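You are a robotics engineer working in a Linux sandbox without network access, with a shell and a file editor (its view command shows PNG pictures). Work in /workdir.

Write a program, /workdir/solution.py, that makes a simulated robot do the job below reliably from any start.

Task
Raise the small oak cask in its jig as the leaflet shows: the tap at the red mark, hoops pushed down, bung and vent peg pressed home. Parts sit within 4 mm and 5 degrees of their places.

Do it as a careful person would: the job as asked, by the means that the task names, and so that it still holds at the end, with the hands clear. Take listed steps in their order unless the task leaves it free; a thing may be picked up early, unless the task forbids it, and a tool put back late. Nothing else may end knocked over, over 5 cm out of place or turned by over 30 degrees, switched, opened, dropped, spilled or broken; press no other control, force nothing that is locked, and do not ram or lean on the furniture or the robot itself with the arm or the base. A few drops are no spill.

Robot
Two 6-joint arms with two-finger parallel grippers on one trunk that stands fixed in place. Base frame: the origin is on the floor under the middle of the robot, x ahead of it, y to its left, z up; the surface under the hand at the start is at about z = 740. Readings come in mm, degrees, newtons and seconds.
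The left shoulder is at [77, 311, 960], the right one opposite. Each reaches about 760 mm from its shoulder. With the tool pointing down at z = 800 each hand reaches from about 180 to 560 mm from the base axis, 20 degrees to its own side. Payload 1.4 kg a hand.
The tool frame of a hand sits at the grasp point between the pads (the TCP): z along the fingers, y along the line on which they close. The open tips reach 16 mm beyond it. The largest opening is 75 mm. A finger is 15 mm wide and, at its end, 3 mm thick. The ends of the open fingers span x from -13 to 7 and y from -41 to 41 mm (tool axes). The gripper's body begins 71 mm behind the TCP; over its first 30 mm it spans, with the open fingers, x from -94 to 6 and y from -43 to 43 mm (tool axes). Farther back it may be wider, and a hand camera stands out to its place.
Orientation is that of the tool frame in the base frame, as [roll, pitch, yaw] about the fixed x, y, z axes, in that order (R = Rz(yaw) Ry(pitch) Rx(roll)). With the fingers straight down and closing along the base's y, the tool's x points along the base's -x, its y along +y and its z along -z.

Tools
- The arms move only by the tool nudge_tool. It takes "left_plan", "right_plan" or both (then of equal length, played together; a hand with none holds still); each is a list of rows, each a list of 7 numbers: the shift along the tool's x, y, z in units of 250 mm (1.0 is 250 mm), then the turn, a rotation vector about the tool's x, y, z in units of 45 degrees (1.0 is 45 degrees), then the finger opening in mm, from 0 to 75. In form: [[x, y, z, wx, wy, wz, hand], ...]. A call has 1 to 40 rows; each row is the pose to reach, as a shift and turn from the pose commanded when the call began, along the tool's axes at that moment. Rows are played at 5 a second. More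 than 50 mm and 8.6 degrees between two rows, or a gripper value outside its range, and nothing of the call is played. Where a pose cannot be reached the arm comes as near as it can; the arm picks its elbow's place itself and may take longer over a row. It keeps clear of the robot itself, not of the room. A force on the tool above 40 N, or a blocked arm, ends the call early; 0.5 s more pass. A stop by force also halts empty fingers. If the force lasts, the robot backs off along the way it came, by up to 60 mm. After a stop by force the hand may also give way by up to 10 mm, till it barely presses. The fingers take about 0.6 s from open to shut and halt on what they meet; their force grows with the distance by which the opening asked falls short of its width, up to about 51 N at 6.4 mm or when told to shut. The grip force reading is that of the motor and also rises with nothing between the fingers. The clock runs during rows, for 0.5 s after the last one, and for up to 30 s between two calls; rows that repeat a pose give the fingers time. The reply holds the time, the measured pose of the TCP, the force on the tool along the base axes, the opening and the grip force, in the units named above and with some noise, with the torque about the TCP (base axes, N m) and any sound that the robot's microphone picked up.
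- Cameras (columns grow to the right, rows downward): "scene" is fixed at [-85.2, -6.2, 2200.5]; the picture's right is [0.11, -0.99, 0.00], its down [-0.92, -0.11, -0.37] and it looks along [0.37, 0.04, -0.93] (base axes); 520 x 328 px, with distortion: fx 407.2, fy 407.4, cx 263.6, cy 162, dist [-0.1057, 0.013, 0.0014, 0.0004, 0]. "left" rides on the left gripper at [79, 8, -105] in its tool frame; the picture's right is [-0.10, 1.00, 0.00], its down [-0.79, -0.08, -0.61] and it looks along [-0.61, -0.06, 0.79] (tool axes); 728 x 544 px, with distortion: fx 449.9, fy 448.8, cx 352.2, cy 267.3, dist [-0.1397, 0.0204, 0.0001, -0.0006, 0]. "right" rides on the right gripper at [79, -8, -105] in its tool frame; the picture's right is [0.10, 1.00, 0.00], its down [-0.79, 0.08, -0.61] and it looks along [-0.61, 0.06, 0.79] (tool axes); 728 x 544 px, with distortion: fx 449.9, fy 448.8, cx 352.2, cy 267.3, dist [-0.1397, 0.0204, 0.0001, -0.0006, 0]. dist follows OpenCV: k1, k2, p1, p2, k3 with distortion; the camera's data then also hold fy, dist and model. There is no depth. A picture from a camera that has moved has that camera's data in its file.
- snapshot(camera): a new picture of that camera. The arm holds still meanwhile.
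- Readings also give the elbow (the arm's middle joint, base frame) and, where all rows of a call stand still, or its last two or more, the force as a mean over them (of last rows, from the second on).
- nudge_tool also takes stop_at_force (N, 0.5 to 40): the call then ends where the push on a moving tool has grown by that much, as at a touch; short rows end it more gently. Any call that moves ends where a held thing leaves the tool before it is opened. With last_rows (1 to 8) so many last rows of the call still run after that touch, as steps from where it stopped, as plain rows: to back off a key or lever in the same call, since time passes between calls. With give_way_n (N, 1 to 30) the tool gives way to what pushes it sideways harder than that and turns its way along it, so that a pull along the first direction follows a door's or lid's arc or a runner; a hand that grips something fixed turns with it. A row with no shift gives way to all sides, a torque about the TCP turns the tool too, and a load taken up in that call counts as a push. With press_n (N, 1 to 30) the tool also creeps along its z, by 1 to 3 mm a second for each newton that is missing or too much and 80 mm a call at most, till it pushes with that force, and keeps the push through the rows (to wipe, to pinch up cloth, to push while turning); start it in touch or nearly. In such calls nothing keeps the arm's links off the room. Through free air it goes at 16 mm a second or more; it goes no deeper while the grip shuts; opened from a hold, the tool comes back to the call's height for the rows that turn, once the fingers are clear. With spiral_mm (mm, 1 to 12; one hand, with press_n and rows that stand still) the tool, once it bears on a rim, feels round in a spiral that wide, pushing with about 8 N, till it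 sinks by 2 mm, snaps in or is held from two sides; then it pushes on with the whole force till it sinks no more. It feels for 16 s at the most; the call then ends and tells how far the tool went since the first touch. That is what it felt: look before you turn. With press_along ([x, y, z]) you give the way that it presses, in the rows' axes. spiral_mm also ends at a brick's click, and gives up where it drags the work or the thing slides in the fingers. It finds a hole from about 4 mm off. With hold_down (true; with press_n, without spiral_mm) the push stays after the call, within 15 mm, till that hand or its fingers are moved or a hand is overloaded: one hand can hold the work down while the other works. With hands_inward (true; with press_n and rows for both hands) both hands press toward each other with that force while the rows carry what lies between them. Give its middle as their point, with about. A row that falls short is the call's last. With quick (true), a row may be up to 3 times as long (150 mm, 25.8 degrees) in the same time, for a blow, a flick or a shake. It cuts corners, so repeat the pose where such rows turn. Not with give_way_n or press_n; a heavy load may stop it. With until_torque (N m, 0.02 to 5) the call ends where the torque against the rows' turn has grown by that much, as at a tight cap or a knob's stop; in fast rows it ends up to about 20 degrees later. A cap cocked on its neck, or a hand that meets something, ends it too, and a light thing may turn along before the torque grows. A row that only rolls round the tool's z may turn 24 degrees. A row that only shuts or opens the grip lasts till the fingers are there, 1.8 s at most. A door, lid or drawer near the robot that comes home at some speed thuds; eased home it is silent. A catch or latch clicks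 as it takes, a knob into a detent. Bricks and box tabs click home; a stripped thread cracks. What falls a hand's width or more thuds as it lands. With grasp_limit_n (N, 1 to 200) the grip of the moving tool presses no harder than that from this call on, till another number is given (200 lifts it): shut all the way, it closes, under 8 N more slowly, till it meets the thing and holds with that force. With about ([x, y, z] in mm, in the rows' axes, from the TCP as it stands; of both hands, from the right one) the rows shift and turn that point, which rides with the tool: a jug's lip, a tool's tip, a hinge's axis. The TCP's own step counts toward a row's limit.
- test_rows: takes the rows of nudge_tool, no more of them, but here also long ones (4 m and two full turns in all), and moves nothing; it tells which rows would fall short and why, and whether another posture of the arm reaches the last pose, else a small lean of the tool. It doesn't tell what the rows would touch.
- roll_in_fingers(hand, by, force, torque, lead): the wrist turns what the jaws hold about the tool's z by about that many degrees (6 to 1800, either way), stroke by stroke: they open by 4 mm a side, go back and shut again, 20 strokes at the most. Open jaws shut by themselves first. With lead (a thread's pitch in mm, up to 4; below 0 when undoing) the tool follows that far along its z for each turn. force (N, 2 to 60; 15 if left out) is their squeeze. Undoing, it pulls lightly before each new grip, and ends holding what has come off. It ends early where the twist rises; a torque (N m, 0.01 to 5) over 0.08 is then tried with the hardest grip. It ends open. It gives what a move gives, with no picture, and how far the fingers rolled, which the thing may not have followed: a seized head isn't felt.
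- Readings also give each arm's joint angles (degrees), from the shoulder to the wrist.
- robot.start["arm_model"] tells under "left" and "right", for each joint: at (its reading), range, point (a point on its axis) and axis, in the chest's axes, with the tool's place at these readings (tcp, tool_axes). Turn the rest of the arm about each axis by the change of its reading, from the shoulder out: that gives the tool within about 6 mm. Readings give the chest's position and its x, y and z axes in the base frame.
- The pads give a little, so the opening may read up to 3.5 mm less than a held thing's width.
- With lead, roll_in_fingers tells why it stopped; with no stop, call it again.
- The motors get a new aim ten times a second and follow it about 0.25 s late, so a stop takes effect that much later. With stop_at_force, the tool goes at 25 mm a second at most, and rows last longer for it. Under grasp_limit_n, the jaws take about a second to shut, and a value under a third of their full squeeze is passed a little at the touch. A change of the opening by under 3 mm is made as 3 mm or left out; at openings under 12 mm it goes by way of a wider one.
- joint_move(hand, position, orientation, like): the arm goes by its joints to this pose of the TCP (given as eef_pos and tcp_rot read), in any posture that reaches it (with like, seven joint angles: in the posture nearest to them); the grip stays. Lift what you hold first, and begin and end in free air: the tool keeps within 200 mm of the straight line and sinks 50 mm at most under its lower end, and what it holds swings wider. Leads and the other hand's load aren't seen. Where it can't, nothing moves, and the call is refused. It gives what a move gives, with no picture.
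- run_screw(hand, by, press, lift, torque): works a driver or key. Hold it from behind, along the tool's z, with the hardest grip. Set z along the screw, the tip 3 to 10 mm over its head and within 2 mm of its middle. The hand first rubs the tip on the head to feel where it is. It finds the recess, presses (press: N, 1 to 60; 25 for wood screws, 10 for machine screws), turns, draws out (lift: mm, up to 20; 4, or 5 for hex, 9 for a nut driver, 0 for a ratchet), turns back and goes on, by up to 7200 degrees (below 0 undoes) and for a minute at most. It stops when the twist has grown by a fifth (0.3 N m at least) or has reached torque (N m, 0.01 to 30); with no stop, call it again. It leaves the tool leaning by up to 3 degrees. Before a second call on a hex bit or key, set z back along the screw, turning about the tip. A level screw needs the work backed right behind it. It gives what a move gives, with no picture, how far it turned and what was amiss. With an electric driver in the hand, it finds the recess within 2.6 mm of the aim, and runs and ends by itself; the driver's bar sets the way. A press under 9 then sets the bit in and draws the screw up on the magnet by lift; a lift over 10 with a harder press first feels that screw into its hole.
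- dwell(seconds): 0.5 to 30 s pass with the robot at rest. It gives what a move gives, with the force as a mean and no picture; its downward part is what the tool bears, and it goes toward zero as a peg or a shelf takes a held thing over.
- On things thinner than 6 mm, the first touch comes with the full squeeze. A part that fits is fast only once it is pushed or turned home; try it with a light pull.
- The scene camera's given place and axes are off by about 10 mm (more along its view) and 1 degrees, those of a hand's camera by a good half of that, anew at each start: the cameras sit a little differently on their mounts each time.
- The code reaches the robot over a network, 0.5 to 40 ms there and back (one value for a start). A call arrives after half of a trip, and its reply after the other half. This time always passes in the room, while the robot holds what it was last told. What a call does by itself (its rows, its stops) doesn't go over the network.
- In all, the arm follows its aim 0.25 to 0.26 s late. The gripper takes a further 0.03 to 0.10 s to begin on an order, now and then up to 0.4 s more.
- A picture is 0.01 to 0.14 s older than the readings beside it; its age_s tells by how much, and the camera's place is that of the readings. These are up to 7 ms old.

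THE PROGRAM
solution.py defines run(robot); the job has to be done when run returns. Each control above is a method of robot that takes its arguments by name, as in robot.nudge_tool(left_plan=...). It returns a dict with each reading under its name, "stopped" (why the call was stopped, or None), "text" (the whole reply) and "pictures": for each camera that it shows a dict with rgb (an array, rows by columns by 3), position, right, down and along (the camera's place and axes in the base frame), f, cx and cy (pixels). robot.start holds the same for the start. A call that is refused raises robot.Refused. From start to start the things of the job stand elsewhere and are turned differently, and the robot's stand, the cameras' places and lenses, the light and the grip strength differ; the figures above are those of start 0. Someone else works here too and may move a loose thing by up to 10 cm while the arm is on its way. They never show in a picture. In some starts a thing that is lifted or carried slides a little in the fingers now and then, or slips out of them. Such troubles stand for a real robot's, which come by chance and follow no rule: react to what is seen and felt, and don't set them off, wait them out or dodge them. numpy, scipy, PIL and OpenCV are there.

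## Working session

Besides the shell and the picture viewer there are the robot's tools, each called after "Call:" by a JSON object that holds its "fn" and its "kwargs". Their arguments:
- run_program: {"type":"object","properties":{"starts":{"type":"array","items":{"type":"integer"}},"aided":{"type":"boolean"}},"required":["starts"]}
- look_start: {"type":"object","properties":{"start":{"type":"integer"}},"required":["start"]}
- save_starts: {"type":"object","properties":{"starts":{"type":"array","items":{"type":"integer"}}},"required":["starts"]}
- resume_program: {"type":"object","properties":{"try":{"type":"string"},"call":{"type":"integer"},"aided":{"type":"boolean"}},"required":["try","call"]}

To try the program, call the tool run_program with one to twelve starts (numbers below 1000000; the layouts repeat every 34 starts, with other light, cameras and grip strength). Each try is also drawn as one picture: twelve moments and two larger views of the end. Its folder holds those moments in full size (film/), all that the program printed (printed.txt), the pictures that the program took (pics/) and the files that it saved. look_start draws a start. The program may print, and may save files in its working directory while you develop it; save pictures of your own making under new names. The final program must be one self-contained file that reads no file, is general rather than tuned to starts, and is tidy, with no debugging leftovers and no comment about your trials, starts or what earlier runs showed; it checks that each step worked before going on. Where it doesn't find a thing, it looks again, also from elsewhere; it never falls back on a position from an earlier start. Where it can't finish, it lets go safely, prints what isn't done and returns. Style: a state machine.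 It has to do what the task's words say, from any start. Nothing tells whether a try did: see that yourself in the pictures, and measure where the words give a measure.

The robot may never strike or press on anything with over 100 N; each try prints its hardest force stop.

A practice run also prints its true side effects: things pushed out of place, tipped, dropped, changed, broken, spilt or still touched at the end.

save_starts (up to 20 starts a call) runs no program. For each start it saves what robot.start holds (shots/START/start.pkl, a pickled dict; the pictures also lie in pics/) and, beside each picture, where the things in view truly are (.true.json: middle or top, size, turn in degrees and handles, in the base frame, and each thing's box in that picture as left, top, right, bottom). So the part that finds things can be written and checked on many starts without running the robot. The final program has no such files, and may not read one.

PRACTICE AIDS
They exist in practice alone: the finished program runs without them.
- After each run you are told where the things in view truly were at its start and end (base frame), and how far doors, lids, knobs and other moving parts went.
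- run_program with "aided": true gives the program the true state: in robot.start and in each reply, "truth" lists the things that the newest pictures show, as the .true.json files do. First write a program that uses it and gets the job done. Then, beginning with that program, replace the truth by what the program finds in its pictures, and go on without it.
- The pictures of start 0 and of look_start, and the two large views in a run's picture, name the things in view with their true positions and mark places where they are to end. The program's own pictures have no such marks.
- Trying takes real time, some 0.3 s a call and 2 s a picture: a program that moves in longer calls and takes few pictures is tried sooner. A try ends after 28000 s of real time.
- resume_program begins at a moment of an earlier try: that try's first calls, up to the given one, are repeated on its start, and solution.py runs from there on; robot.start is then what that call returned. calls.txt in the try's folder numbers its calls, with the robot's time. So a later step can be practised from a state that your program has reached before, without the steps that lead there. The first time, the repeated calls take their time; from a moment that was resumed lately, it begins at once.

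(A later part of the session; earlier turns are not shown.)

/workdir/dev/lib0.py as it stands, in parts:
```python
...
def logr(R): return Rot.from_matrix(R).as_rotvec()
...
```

```bash
cd /workdir; cat > dev/sheet.py <<'EOF'
import pickle,cv2,numpy as np,sys
def sheet(ims,out,cols=3,labels=None,scale=1):
    ims=[np.ascontiguousarray(i) for i in ims]
    if scale!=1: ims=[cv2.resize(i,None,fx=scale,fy=scale,interpolation=cv2.INTER_CUBIC if scale>1 else cv2.INTER_AREA) for i in ims]
    H=max(i.shape[0] for i in ims); W=max(i.shape[1] for i in ims)
    S=np.zeros((H*((len(ims)+cols-1)//cols),W*cols,3),np.uint8)
    for k,i in enumerate(ims):
        if labels: cv2.putText(i,str(labels[k]),(4,16),0,0.55,(0,255,255),1,cv2.LINE_AA)
        S[k//cols*H:k//cols*H+i.shape[0],k%cols*W:k%cols*W+i.shape[1]]=i
    cv2.imwrite(out,S)
def gam(im,g=0.7): return (255*(im/255.)**g).astype(np.uint8)
EOF
python3 - <<'EOF'
import sys; sys.path.insert(0,'dev')
from sheet import *
L=pickle.load(open('runs/006_start0/log.pkl','rb'))
print([(i,r['name'],r['cam']) for i,r in enumerate(L)])
idx=[i for i,r in enumerate(L) if r['name']=='jig' and r['cam']=='left'][:15]
sheet([gam(L[i]['pic']['rgb'][:380,100:630,::-1]) for i in idx[2:]],'pics/a.png',3,idx[2:])
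EOF
```

```text
[(0, 'home', 'right'), (1, 'jig', 'left'), (2, 'jig', 'left'), (3, 'jig', 'left'), (4, 'jig', 'left'), (5, 'jig', 'left'), (6, 'jig', 'left'), (7, 'jig', 'left'), (8, 'jig', 'left'), (9, 'jig', 'left'), (10, 'jig', 'left'), (11, 'jig', 'left'), (12, 'jig', 'left'), (13, 'jig', 'left'), (14, 'jig', 'left'), (15, 'bottom', 'left'), (16, 'bottom', 'left'), (17, 'bottom', 'left'), (18, 'bottom', 'left'), (19, 'hoop', 'left'), (20, 'hoop', 'left'), (21, 'hoop', 'left'), (22, 'rackL', 'left'), (23, 'rackL', 'left'), (24, 'rackL', 'left'), (25, 'rackL', 'left'), (26, 'rackL', 'left'), (27, 'home', 'left'), (28, 'jig', 'right'), (29, 'jig', 'right'), (30, 'jig', 'right'), (31, 'jig', 'right'), (32, 'jig', 'right'), (33, 'jig', 'right'), (34, 'jig', 'right'), (35, 'jig', 'right'), (36, 'head', 'right'), (37, 'head', 'right'), (38, 'head', 'right'), (39, 'head', 'right'), (40, 'copper', 'right'), (41, 'copper', 'right'), (42, 'copper', 'right'), (43, 'bung', 'right'), (44, 'bung', 'right'), (45, 'bung', 'right'), (46, 'bung', 'right'), (47, 'bung', 'right'), (48, 'tap', 'right'), (49, 'tap', 'right'), (50, 'tap', 'right'), (51, 'tap', 'right'), (52, 'tap', 'right'), (53, 'tap', 'right'), (54, 'home', 'right'), (55, 'scene', 'scene')]
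```

View /workdir/pics/a.png

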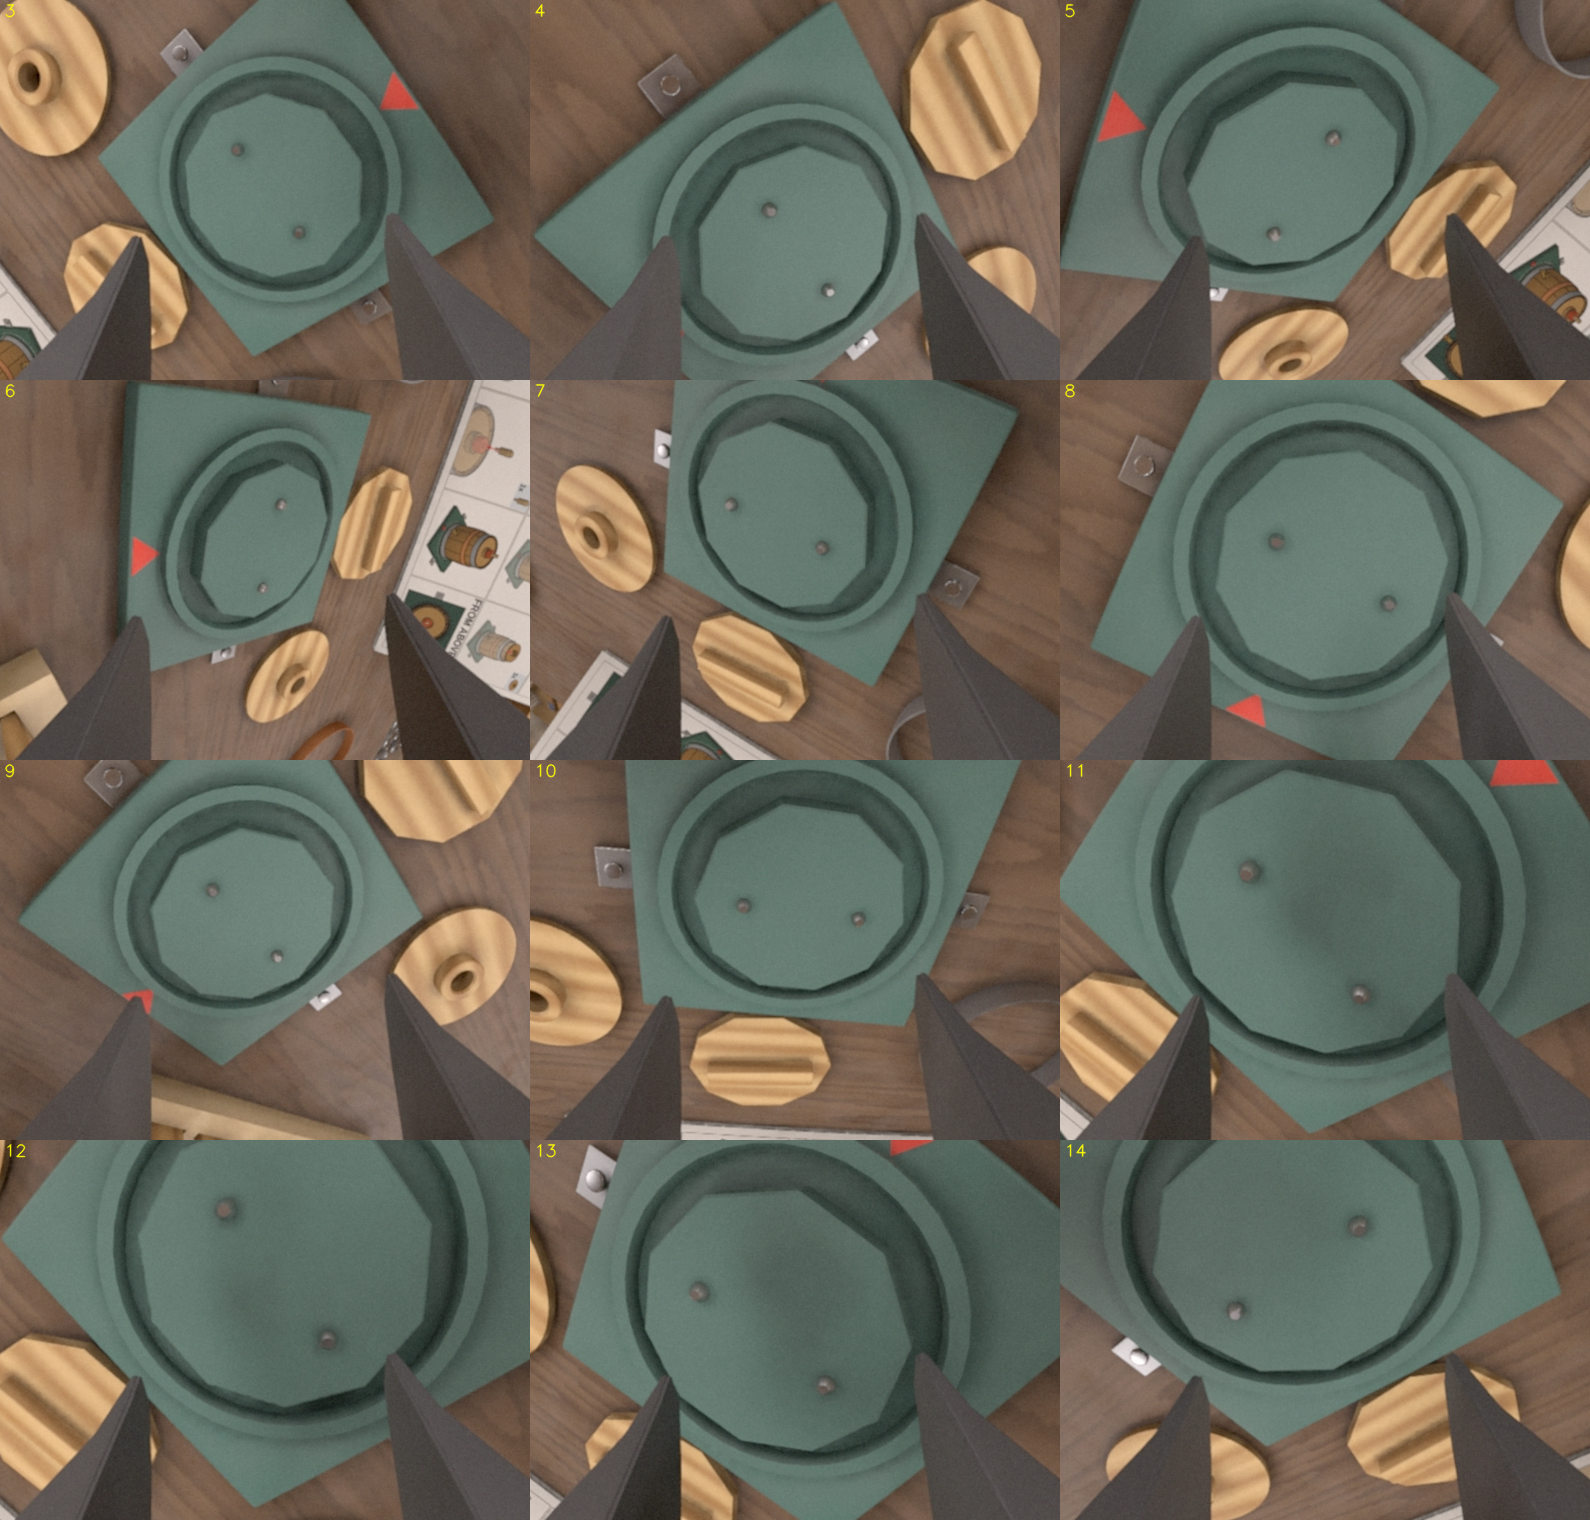

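```bash
cd /workdir; python3 - <<'EOF'
import sys; sys.path.insert(0,'dev')
from sheet import *
L=pickle.load(open('runs/006_start0/log.pkl','rb'))
idx=[22,23,24,25,26,48,49,50,51,52,53,28]
sheet([gam(L[i]['pic']['rgb'][:380,100:630,::-1]) for i in idx],'pics/a.png',3,idx)
idx=[15,16,19,20,36,37,40,43,44,45,46,47]
sheet([gam(L[i]['pic']['rgb'][:380,100:630,::-1]) for i in idx],'pics/b.png',3,idx)
EOF
```

```text
(no output)
```

View /workdir/pics/a.png

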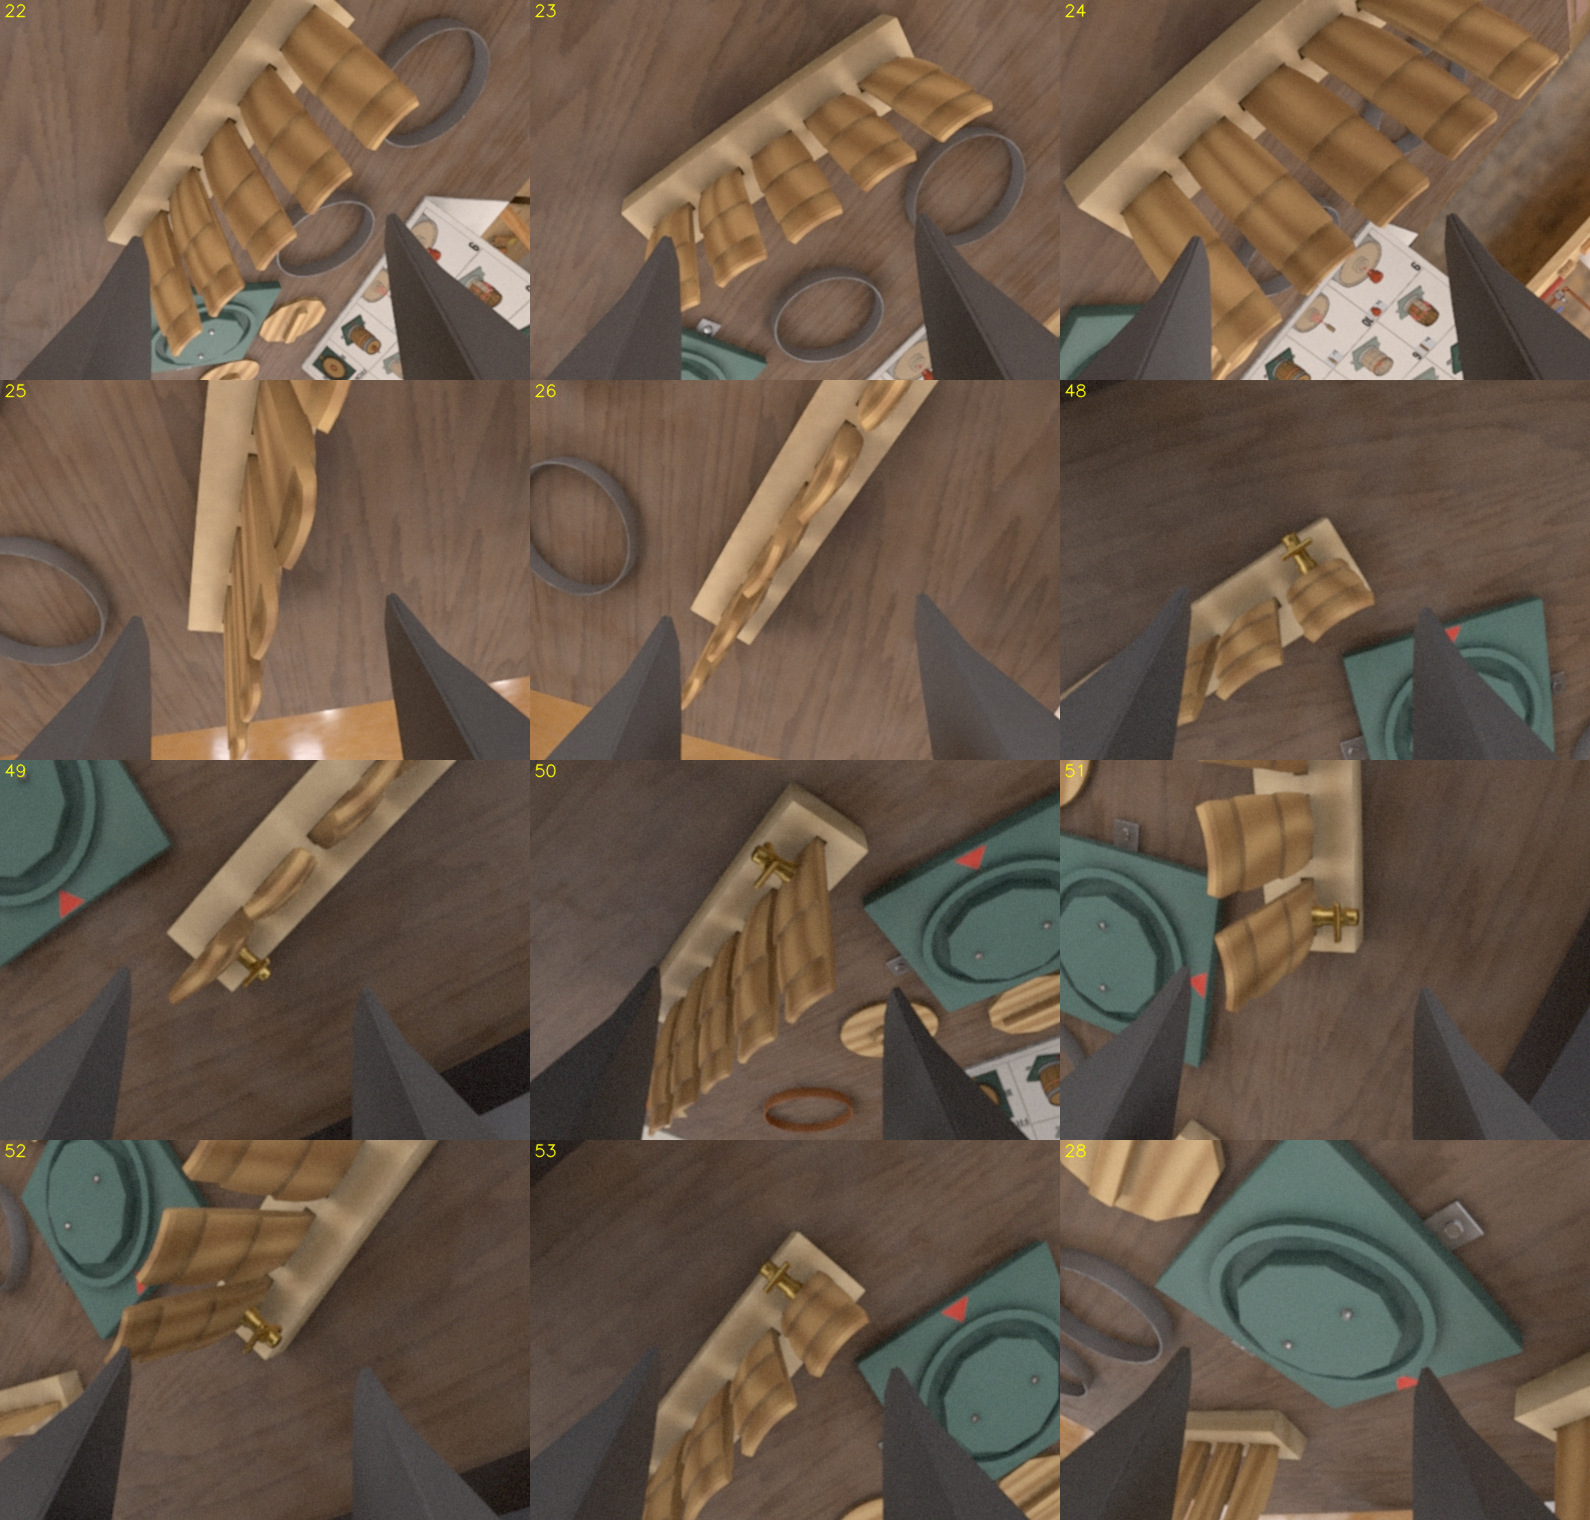

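View /workdir/pics/b.png

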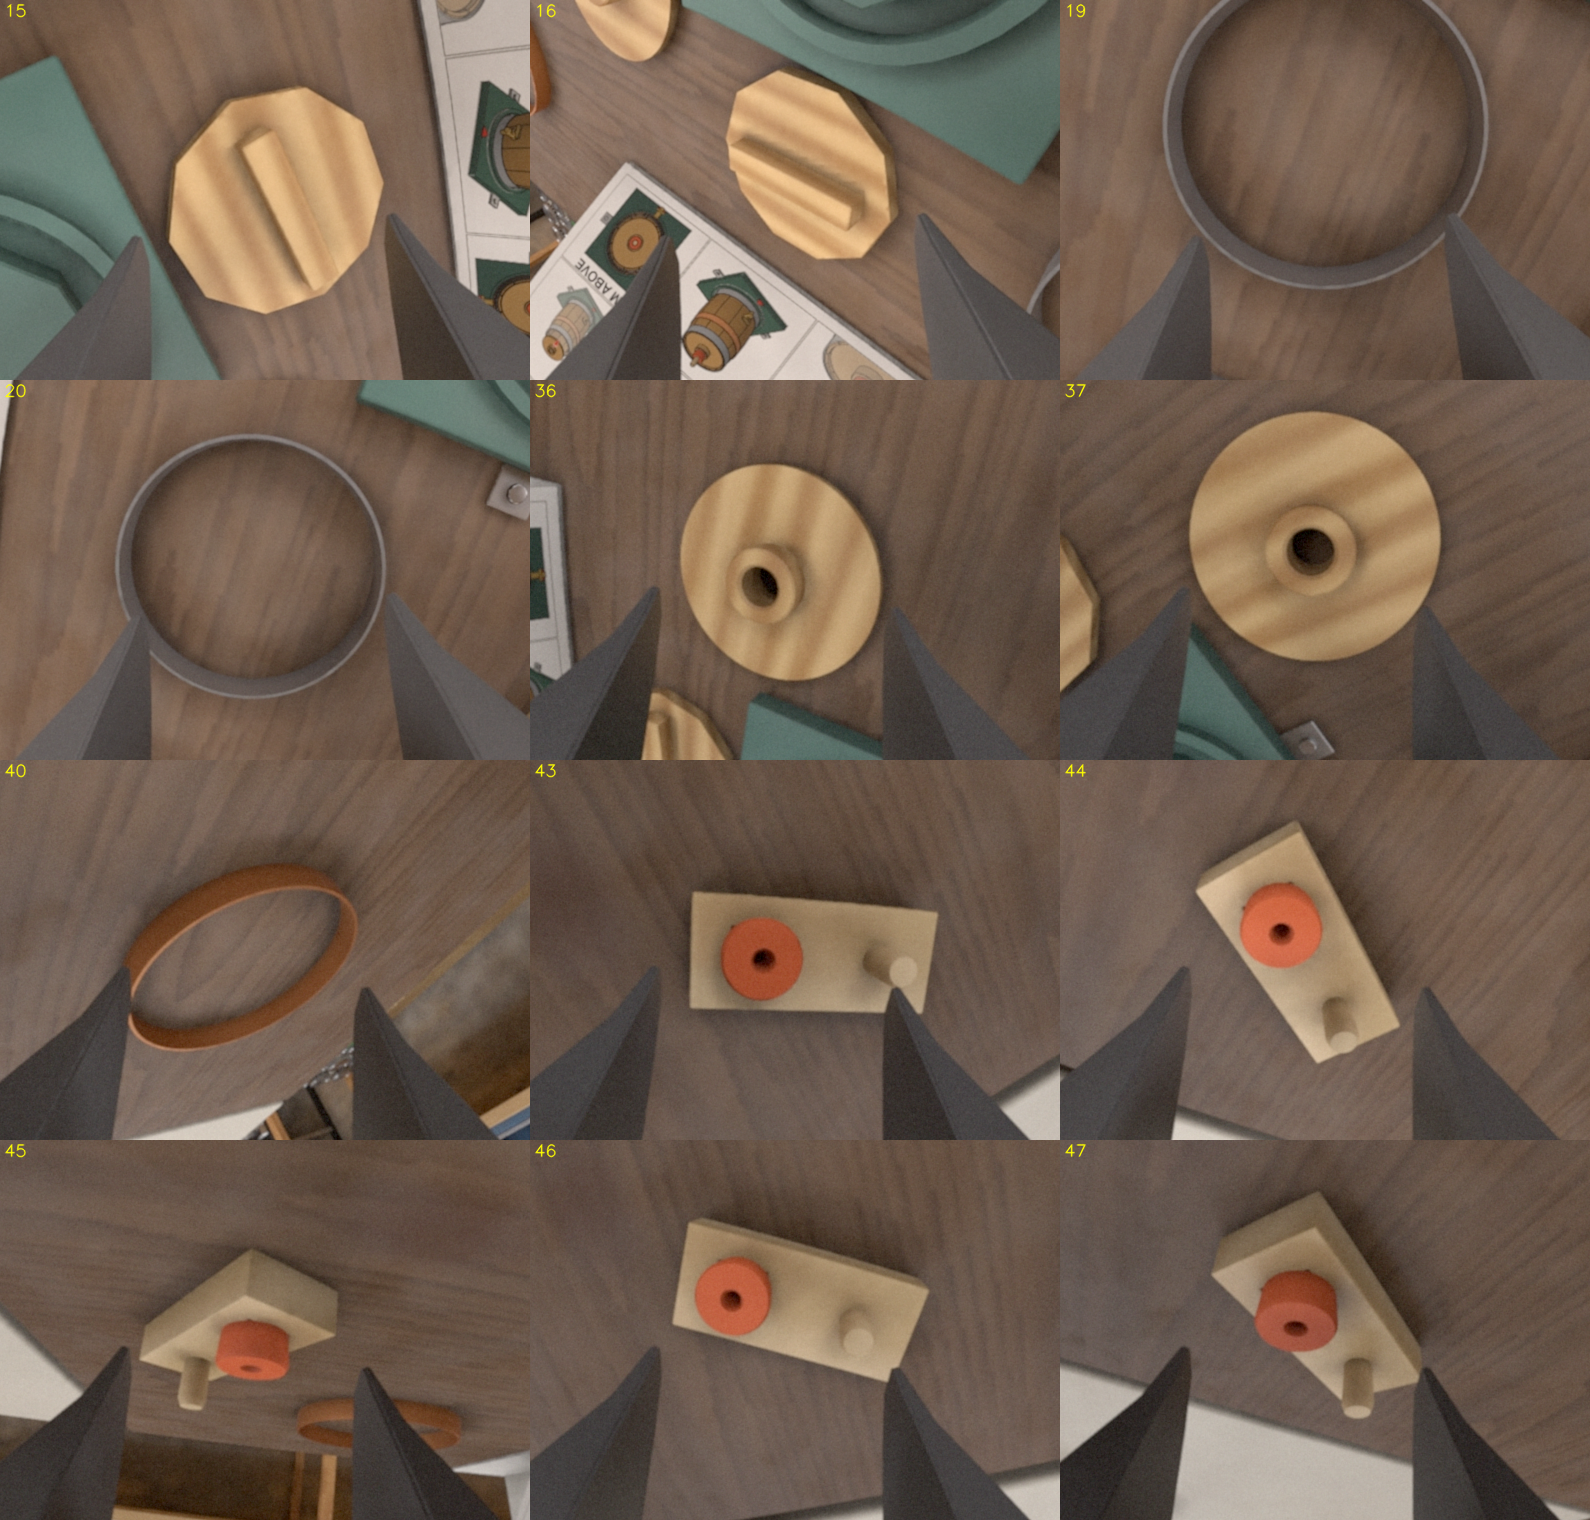

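```bash
cd /workdir; python3 - <<'EOF'
import sys; sys.path.insert(0,'dev')
from sheet import *
from lib0 import *
np.set_printoptions(precision=3,suppress=True,linewidth=200)
ims=[]
for i in range(8):
    s=pickle.load(open(f'shots/{i}/start.pkl','rb'))
    for h in ('left','right'):
        Rm=Rot.from_euler('xyz',s[h+'_tcp_rot'],degrees=True).as_matrix(); pic=s['pictures'][h]
        print(i,h,Rm.T@(pic['position']-s[h+'_eef_pos']),Rm.T@pic['along'],Rm.T@pic['right'],pic['f'],pic['cx'],pic['cy'],pic['dist'])
    ims.append(gam(s['pictures']['left']['rgb'][170:400,170:570,::-1],0.6))
sheet(ims,'pics/a.png',4)
L=pickle.load(open('runs/006_start0/log.pkl','rb'))
for r in L[:55:3]:
    h=r['cam'];Rm=Rot.from_euler('xyz',r[h+'_tcp_rot'],degrees=True).as_matrix(); pic=r['pic']
    print(h,Rm.T@(pic['position']-r[h+'_eef_pos']),Rm.T@pic['along'],Rm.T@pic['right'],pic['age_s'])
m=np.median([r['pic']['rgb'] for r in L if r['cam']=='left'],axis=0)
m2=np.mean([r['pic']['rgb'] for r in L if r['cam']=='left'],axis=0)
cv2.imwrite('pics/b.png',cv2.resize(np.clip(m2[180:,:,::-1]*2.5,0,255).astype(np.uint8),None,fx=2,fy=2,interpolation=cv2.INTER_CUBIC))
EOF
```

```text
0 left [  78.604    7.812 -105.378] [-0.61 -0.06  0.79] [-0.098  0.995 -0.   ] 449.9 352.2 267.3 [-0.14   0.02   0.    -0.001  0.   ]
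0 right [  79.012   -9.578 -104.718] [-0.611  0.06   0.79 ] [ 0.097  0.995 -0.001] 449.9 352.2 267.3 [-0.14   0.02   0.    -0.001  0.   ]
1 left [  78.895    7.739 -105.089] [-0.609 -0.062  0.791] [-0.098  0.995  0.002] 449.9 352.2 267.3 [-0.14   0.02   0.    -0.001  0.   ]
1 right [  79.558   -9.869 -103.887] [-0.609  0.058  0.791] [0.097 0.995 0.002] 449.9 352.2 267.3 [-0.14   0.02   0.    -0.001  0.   ]
2 left [  79.447    7.665 -104.923] [-0.61 -0.06  0.79] [-0.099  0.995 -0.001] 449.9 352.2 267.3 [-0.14   0.02   0.    -0.001  0.   ]
2 right [  80.488   -6.784 -104.355] [-0.61  0.06  0.79] [ 0.096  0.995 -0.002] 449.9 352.2 267.3 [-0.14   0.02   0.    -0.001  0.   ]
3 left [  79.501    7.762 -105.323] [-0.609 -0.06   0.791] [-0.098  0.995  0.   ] 449.9 352.2 267.3 [-0.14   0.02   0.    -0.001  0.   ]
3 right [  80.781   -6.126 -104.489] [-0.61   0.059  0.791] [ 0.096  0.995 -0.   ] 449.9 352.2 267.3 [-0.14   0.02   0.    -0.001  0.   ]
4 left [  79.557    8.061 -105.347] [-0.611 -0.06   0.79 ] [-0.096  0.995  0.001] 449.9 352.2 267.3 [-0.14   0.02   0.    -0.001  0.   ]
4 right [  78.434   -6.398 -104.595] [-0.611  0.059  0.789] [0.099 0.995 0.003] 449.9 352.2 267.3 [-0.14   0.02   0.    -0.001  0.   ]
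5 left [  78.6      7.407 -105.369] [-0.609 -0.061  0.791] [-0.097  0.995  0.002] 449.9 352.2 267.3 [-0.14   0.02   0.    -0.001  0.   ]
5 right [  79.114   -9.616 -104.559] [-0.61   0.059  0.791] [0.098 0.995 0.002] 449.9 352.2 267.3 [-0.14   0.02   0.    -0.001  0.   ]
6 left [  79.616    7.657 -105.12 ] [-0.608 -0.059  0.791] [-0.097  0.995 -0.   ] 449.9 352.2 267.3 [-0.14   0.02   0.    -0.001  0.   ]
6 right [  78.334   -6.351 -102.311] [-0.608  0.06   0.791] [ 0.097  0.995 -0.   ] 449.9 352.2 267.3 [-0.14   0.02   0.    -0.001  0.   ]
7 left [  79.188    7.105 -105.176] [-0.609 -0.06   0.791] [-0.098  0.995  0.   ] 449.9 352.2 267.3 [-0.14   0.02   0.    -0.001  0.   ]
7 right [  80.871   -9.012 -104.879] [-0.609  0.059  0.791] [0.098 0.995 0.001] 449.9 352.2 267.3 [-0.14   0.02   0.    -0.001  0.   ]
right [  77.97    -8.94  -104.025] [-0.61  0.06  0.79] [ 0.097  0.995 -0.001] 0.043
left [  79.104    7.221 -105.142] [-0.61 -0.06  0.79] [-0.098  0.995  0.   ] 0.031
left [  79.039    8.235 -104.508] [-0.609 -0.059  0.791] [-0.097  0.995 -0.001] 0.05
left [  79.285    8.321 -105.336] [-0.608 -0.06   0.792] [-0.097  0.995  0.   ] 0.024
left [  79.081    6.901 -105.126] [-0.61 -0.06  0.79] [-0.097  0.995  0.   ] 0.031
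left [  79.343    8.266 -104.867] [-0.609 -0.058  0.791] [-0.097  0.995 -0.001] 0.022
left [  78.865    8.362 -104.551] [-0.609 -0.058  0.791] [-0.097  0.995 -0.001] 0.026
left [  79.195    8.309 -104.961] [-0.609 -0.058  0.791] [-0.097  0.995 -0.002] 0.048
left [  78.619    8.133 -104.947] [-0.609 -0.058  0.791] [-0.097  0.995 -0.001] 0.026
left [  78.546    7.506 -104.932] [-0.61 -0.06  0.79] [-0.098  0.995  0.   ] 0.043
right [  80.51    -7.316 -106.047] [-0.609  0.06   0.791] [0.099 0.995 0.001] 0.025
right [  77.519   -8.66  -105.589] [-0.609  0.061  0.791] [ 0.099  0.995 -0.001] 0.047
right [  80.849   -7.98  -104.187] [-0.609  0.059  0.791] [0.097 0.995 0.001] 0.048
right [  77.28    -8.042 -104.984] [-0.609  0.061  0.791] [ 0.098  0.995 -0.001] 0.039
right [  77.334   -7.046 -104.528] [-0.609  0.06   0.791] [ 0.098  0.995 -0.001] 0.041
right [  79.017   -9.612 -104.29 ] [-0.61  0.06  0.79] [ 0.097  0.995 -0.001] 0.038
right [  78.066   -9.633 -104.988] [-0.609  0.061  0.791] [ 0.098  0.995 -0.002] 0.052
right [  81.232   -8.101 -104.257] [-0.61   0.059  0.79 ] [0.096 0.995 0.   ] 0.051
right [  77.631   -8.752 -104.289] [-0.609  0.06   0.791] [ 0.097  0.995 -0.001] 0.022
```

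View /workdir/pics/a.png

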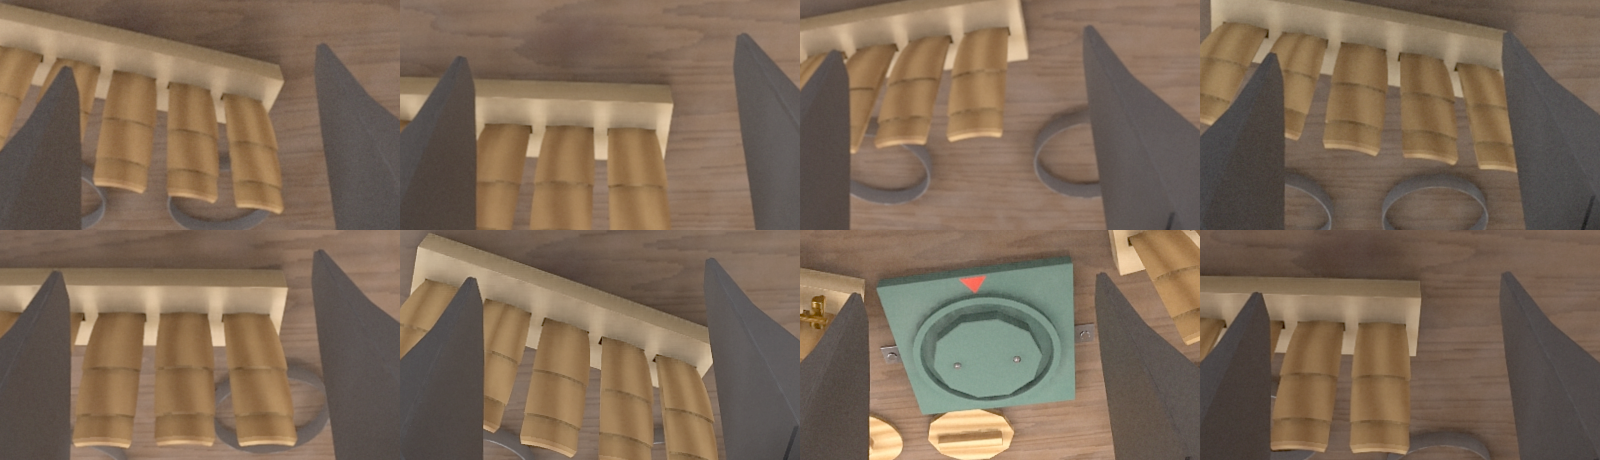

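View /workdir/pics/b.png

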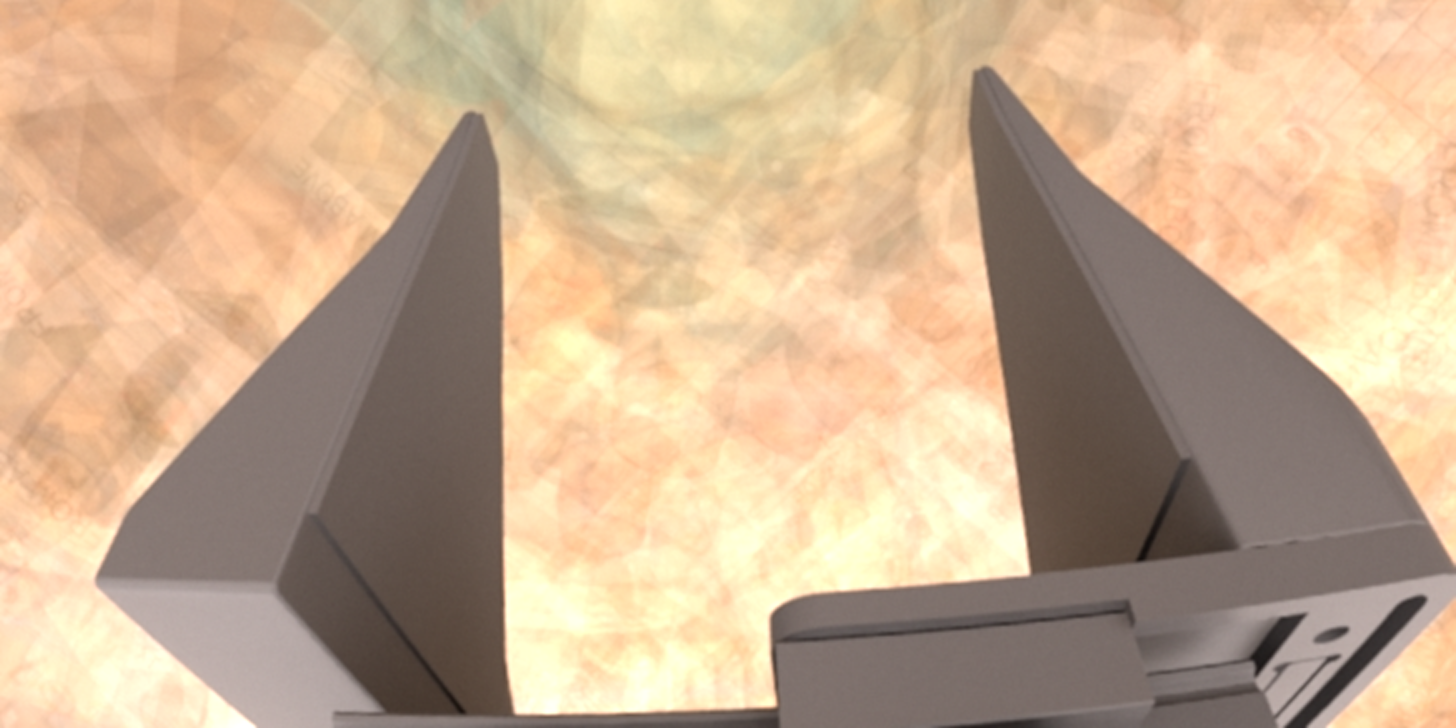

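```bash
cd /workdir; cat > dev/vis0.py <<'EOF'
from lib0 import *
def H(R=None,p=None):
    T=np.eye(4)
    if R is not None: T[:3,:3]=R
    if p is not None: T[:3,3]=p
    return T
def inv(T): return H(T[:3,:3].T,-T[:3,:3].T@T[:3,3])
def app(T,X): return np.asarray(X,float)@T[:3,:3].T+T[:3,3]
def rod(v): return cv2.Rodrigues(np.asarray(v,float))[0]
def tw(x): return H(rod(np.radians(x[3:6])),x[:3])
def untw(T): return np.r_[T[:3,3],np.degrees(logr(T[:3,:3]))]
class View:
    def __init__(s,pic):
        s.rgb=pic['rgb']; s.img=cv2.GaussianBlur(s.rgb.astype(np.float32),(0,0),0.7)
        R=np.c_[pic['right'],pic['down'],pic['along']]
        s.T=H(Rot.from_matrix(R).as_matrix(),pic['position'])
        s.f=np.array([pic['f'],pic['fy']]); s.c=np.array([pic['cx'],pic['cy']]); s.d=np.array(pic['dist'],float)
    def pix(s,P):
        z=np.maximum(P[...,2],1e-3); x=P[...,0]/z; y=P[...,1]/z; r=np.minimum(x*x+y*y,2.5)
        k1,k2,p1,p2,k3=s.d; g=1+r*(k1+r*(k2+r*k3))
        return np.stack([x*g+2*p1*x*y+p2*(r+2*x*x),y*g+p1*(r+2*y*y)+2*p2*x*y],-1)*s.f+s.c
    def proj(s,X,T=None): return s.pix(app(inv(s.T if T is None else T),X))
    def rays(s,uv):
        K=np.array([[s.f[0],0,s.c[0]],[0,s.f[1],s.c[1]],[0,0,1]])
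        x=cv2.undistortPointsIter(np.asarray(uv,float).reshape(-1,1,2),K,s.d,None,None,(3,30,1e-9))[:,0]
        return np.c_[x,np.ones(len(x))]
    def onplane(s,uv,z,T=None):
        T=s.T if T is None else T
        d=s.rays(uv)@T[:3,:3].T
        return T[:3,3]+d*((z-T[2,3])/d[:,2])[:,None]
    def rect(s,F,half,res,T=None):
        g=np.arange(-half,half,res); X=np.stack([*np.meshgrid(-g,-g)[::-1],np.zeros((len(g),len(g)))],-1)
        u=s.proj(app(F,X),T).astype(np.float32)
        return cv2.remap(s.rgb,u[...,0],u[...,1],cv2.INTER_CUBIC)
def grid(im,half,res,step=10):
    im=np.ascontiguousarray(im[:,:,::-1]); o=im.copy()
    for v in range(-int(half//step*step),int(half)+1,step):
        k=int(round((half-v)/res)); c=(255,255,255) if v%50==0 else (200,200,0)
        cv2.line(o,(k,0),(k,9999),c,1); cv2.line(o,(0,k),(9999,k),c,1)
    im=cv2.addWeighted(im,0.8,o,0.2,0)
    for v in range(-int(half//20*20),int(half)+1,20):
        k=int(round((half-v)/res)); cv2.putText(im,str(v),(k-8,10),0,0.35,(0,255,255)); cv2.putText(im,str(v),(0,k+3),0,0.35,(0,255,255))
    return im
EOF
python3 - <<'EOF'
import sys; sys.path.insert(0,'dev')
from sheet import *
from vis0 import *
L=pickle.load(open('runs/006_start0/log.pkl','rb'))
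ims=[]
for i in (3,8,10,28):
    v=View(L[i]['pic']); ims.append(grid(gam(v.rect(H(None,[502,95,760]),130,0.35)),130,0.35))
sheet(ims,'pics/a.png',2)
EOF
```

```text
(no output)
```

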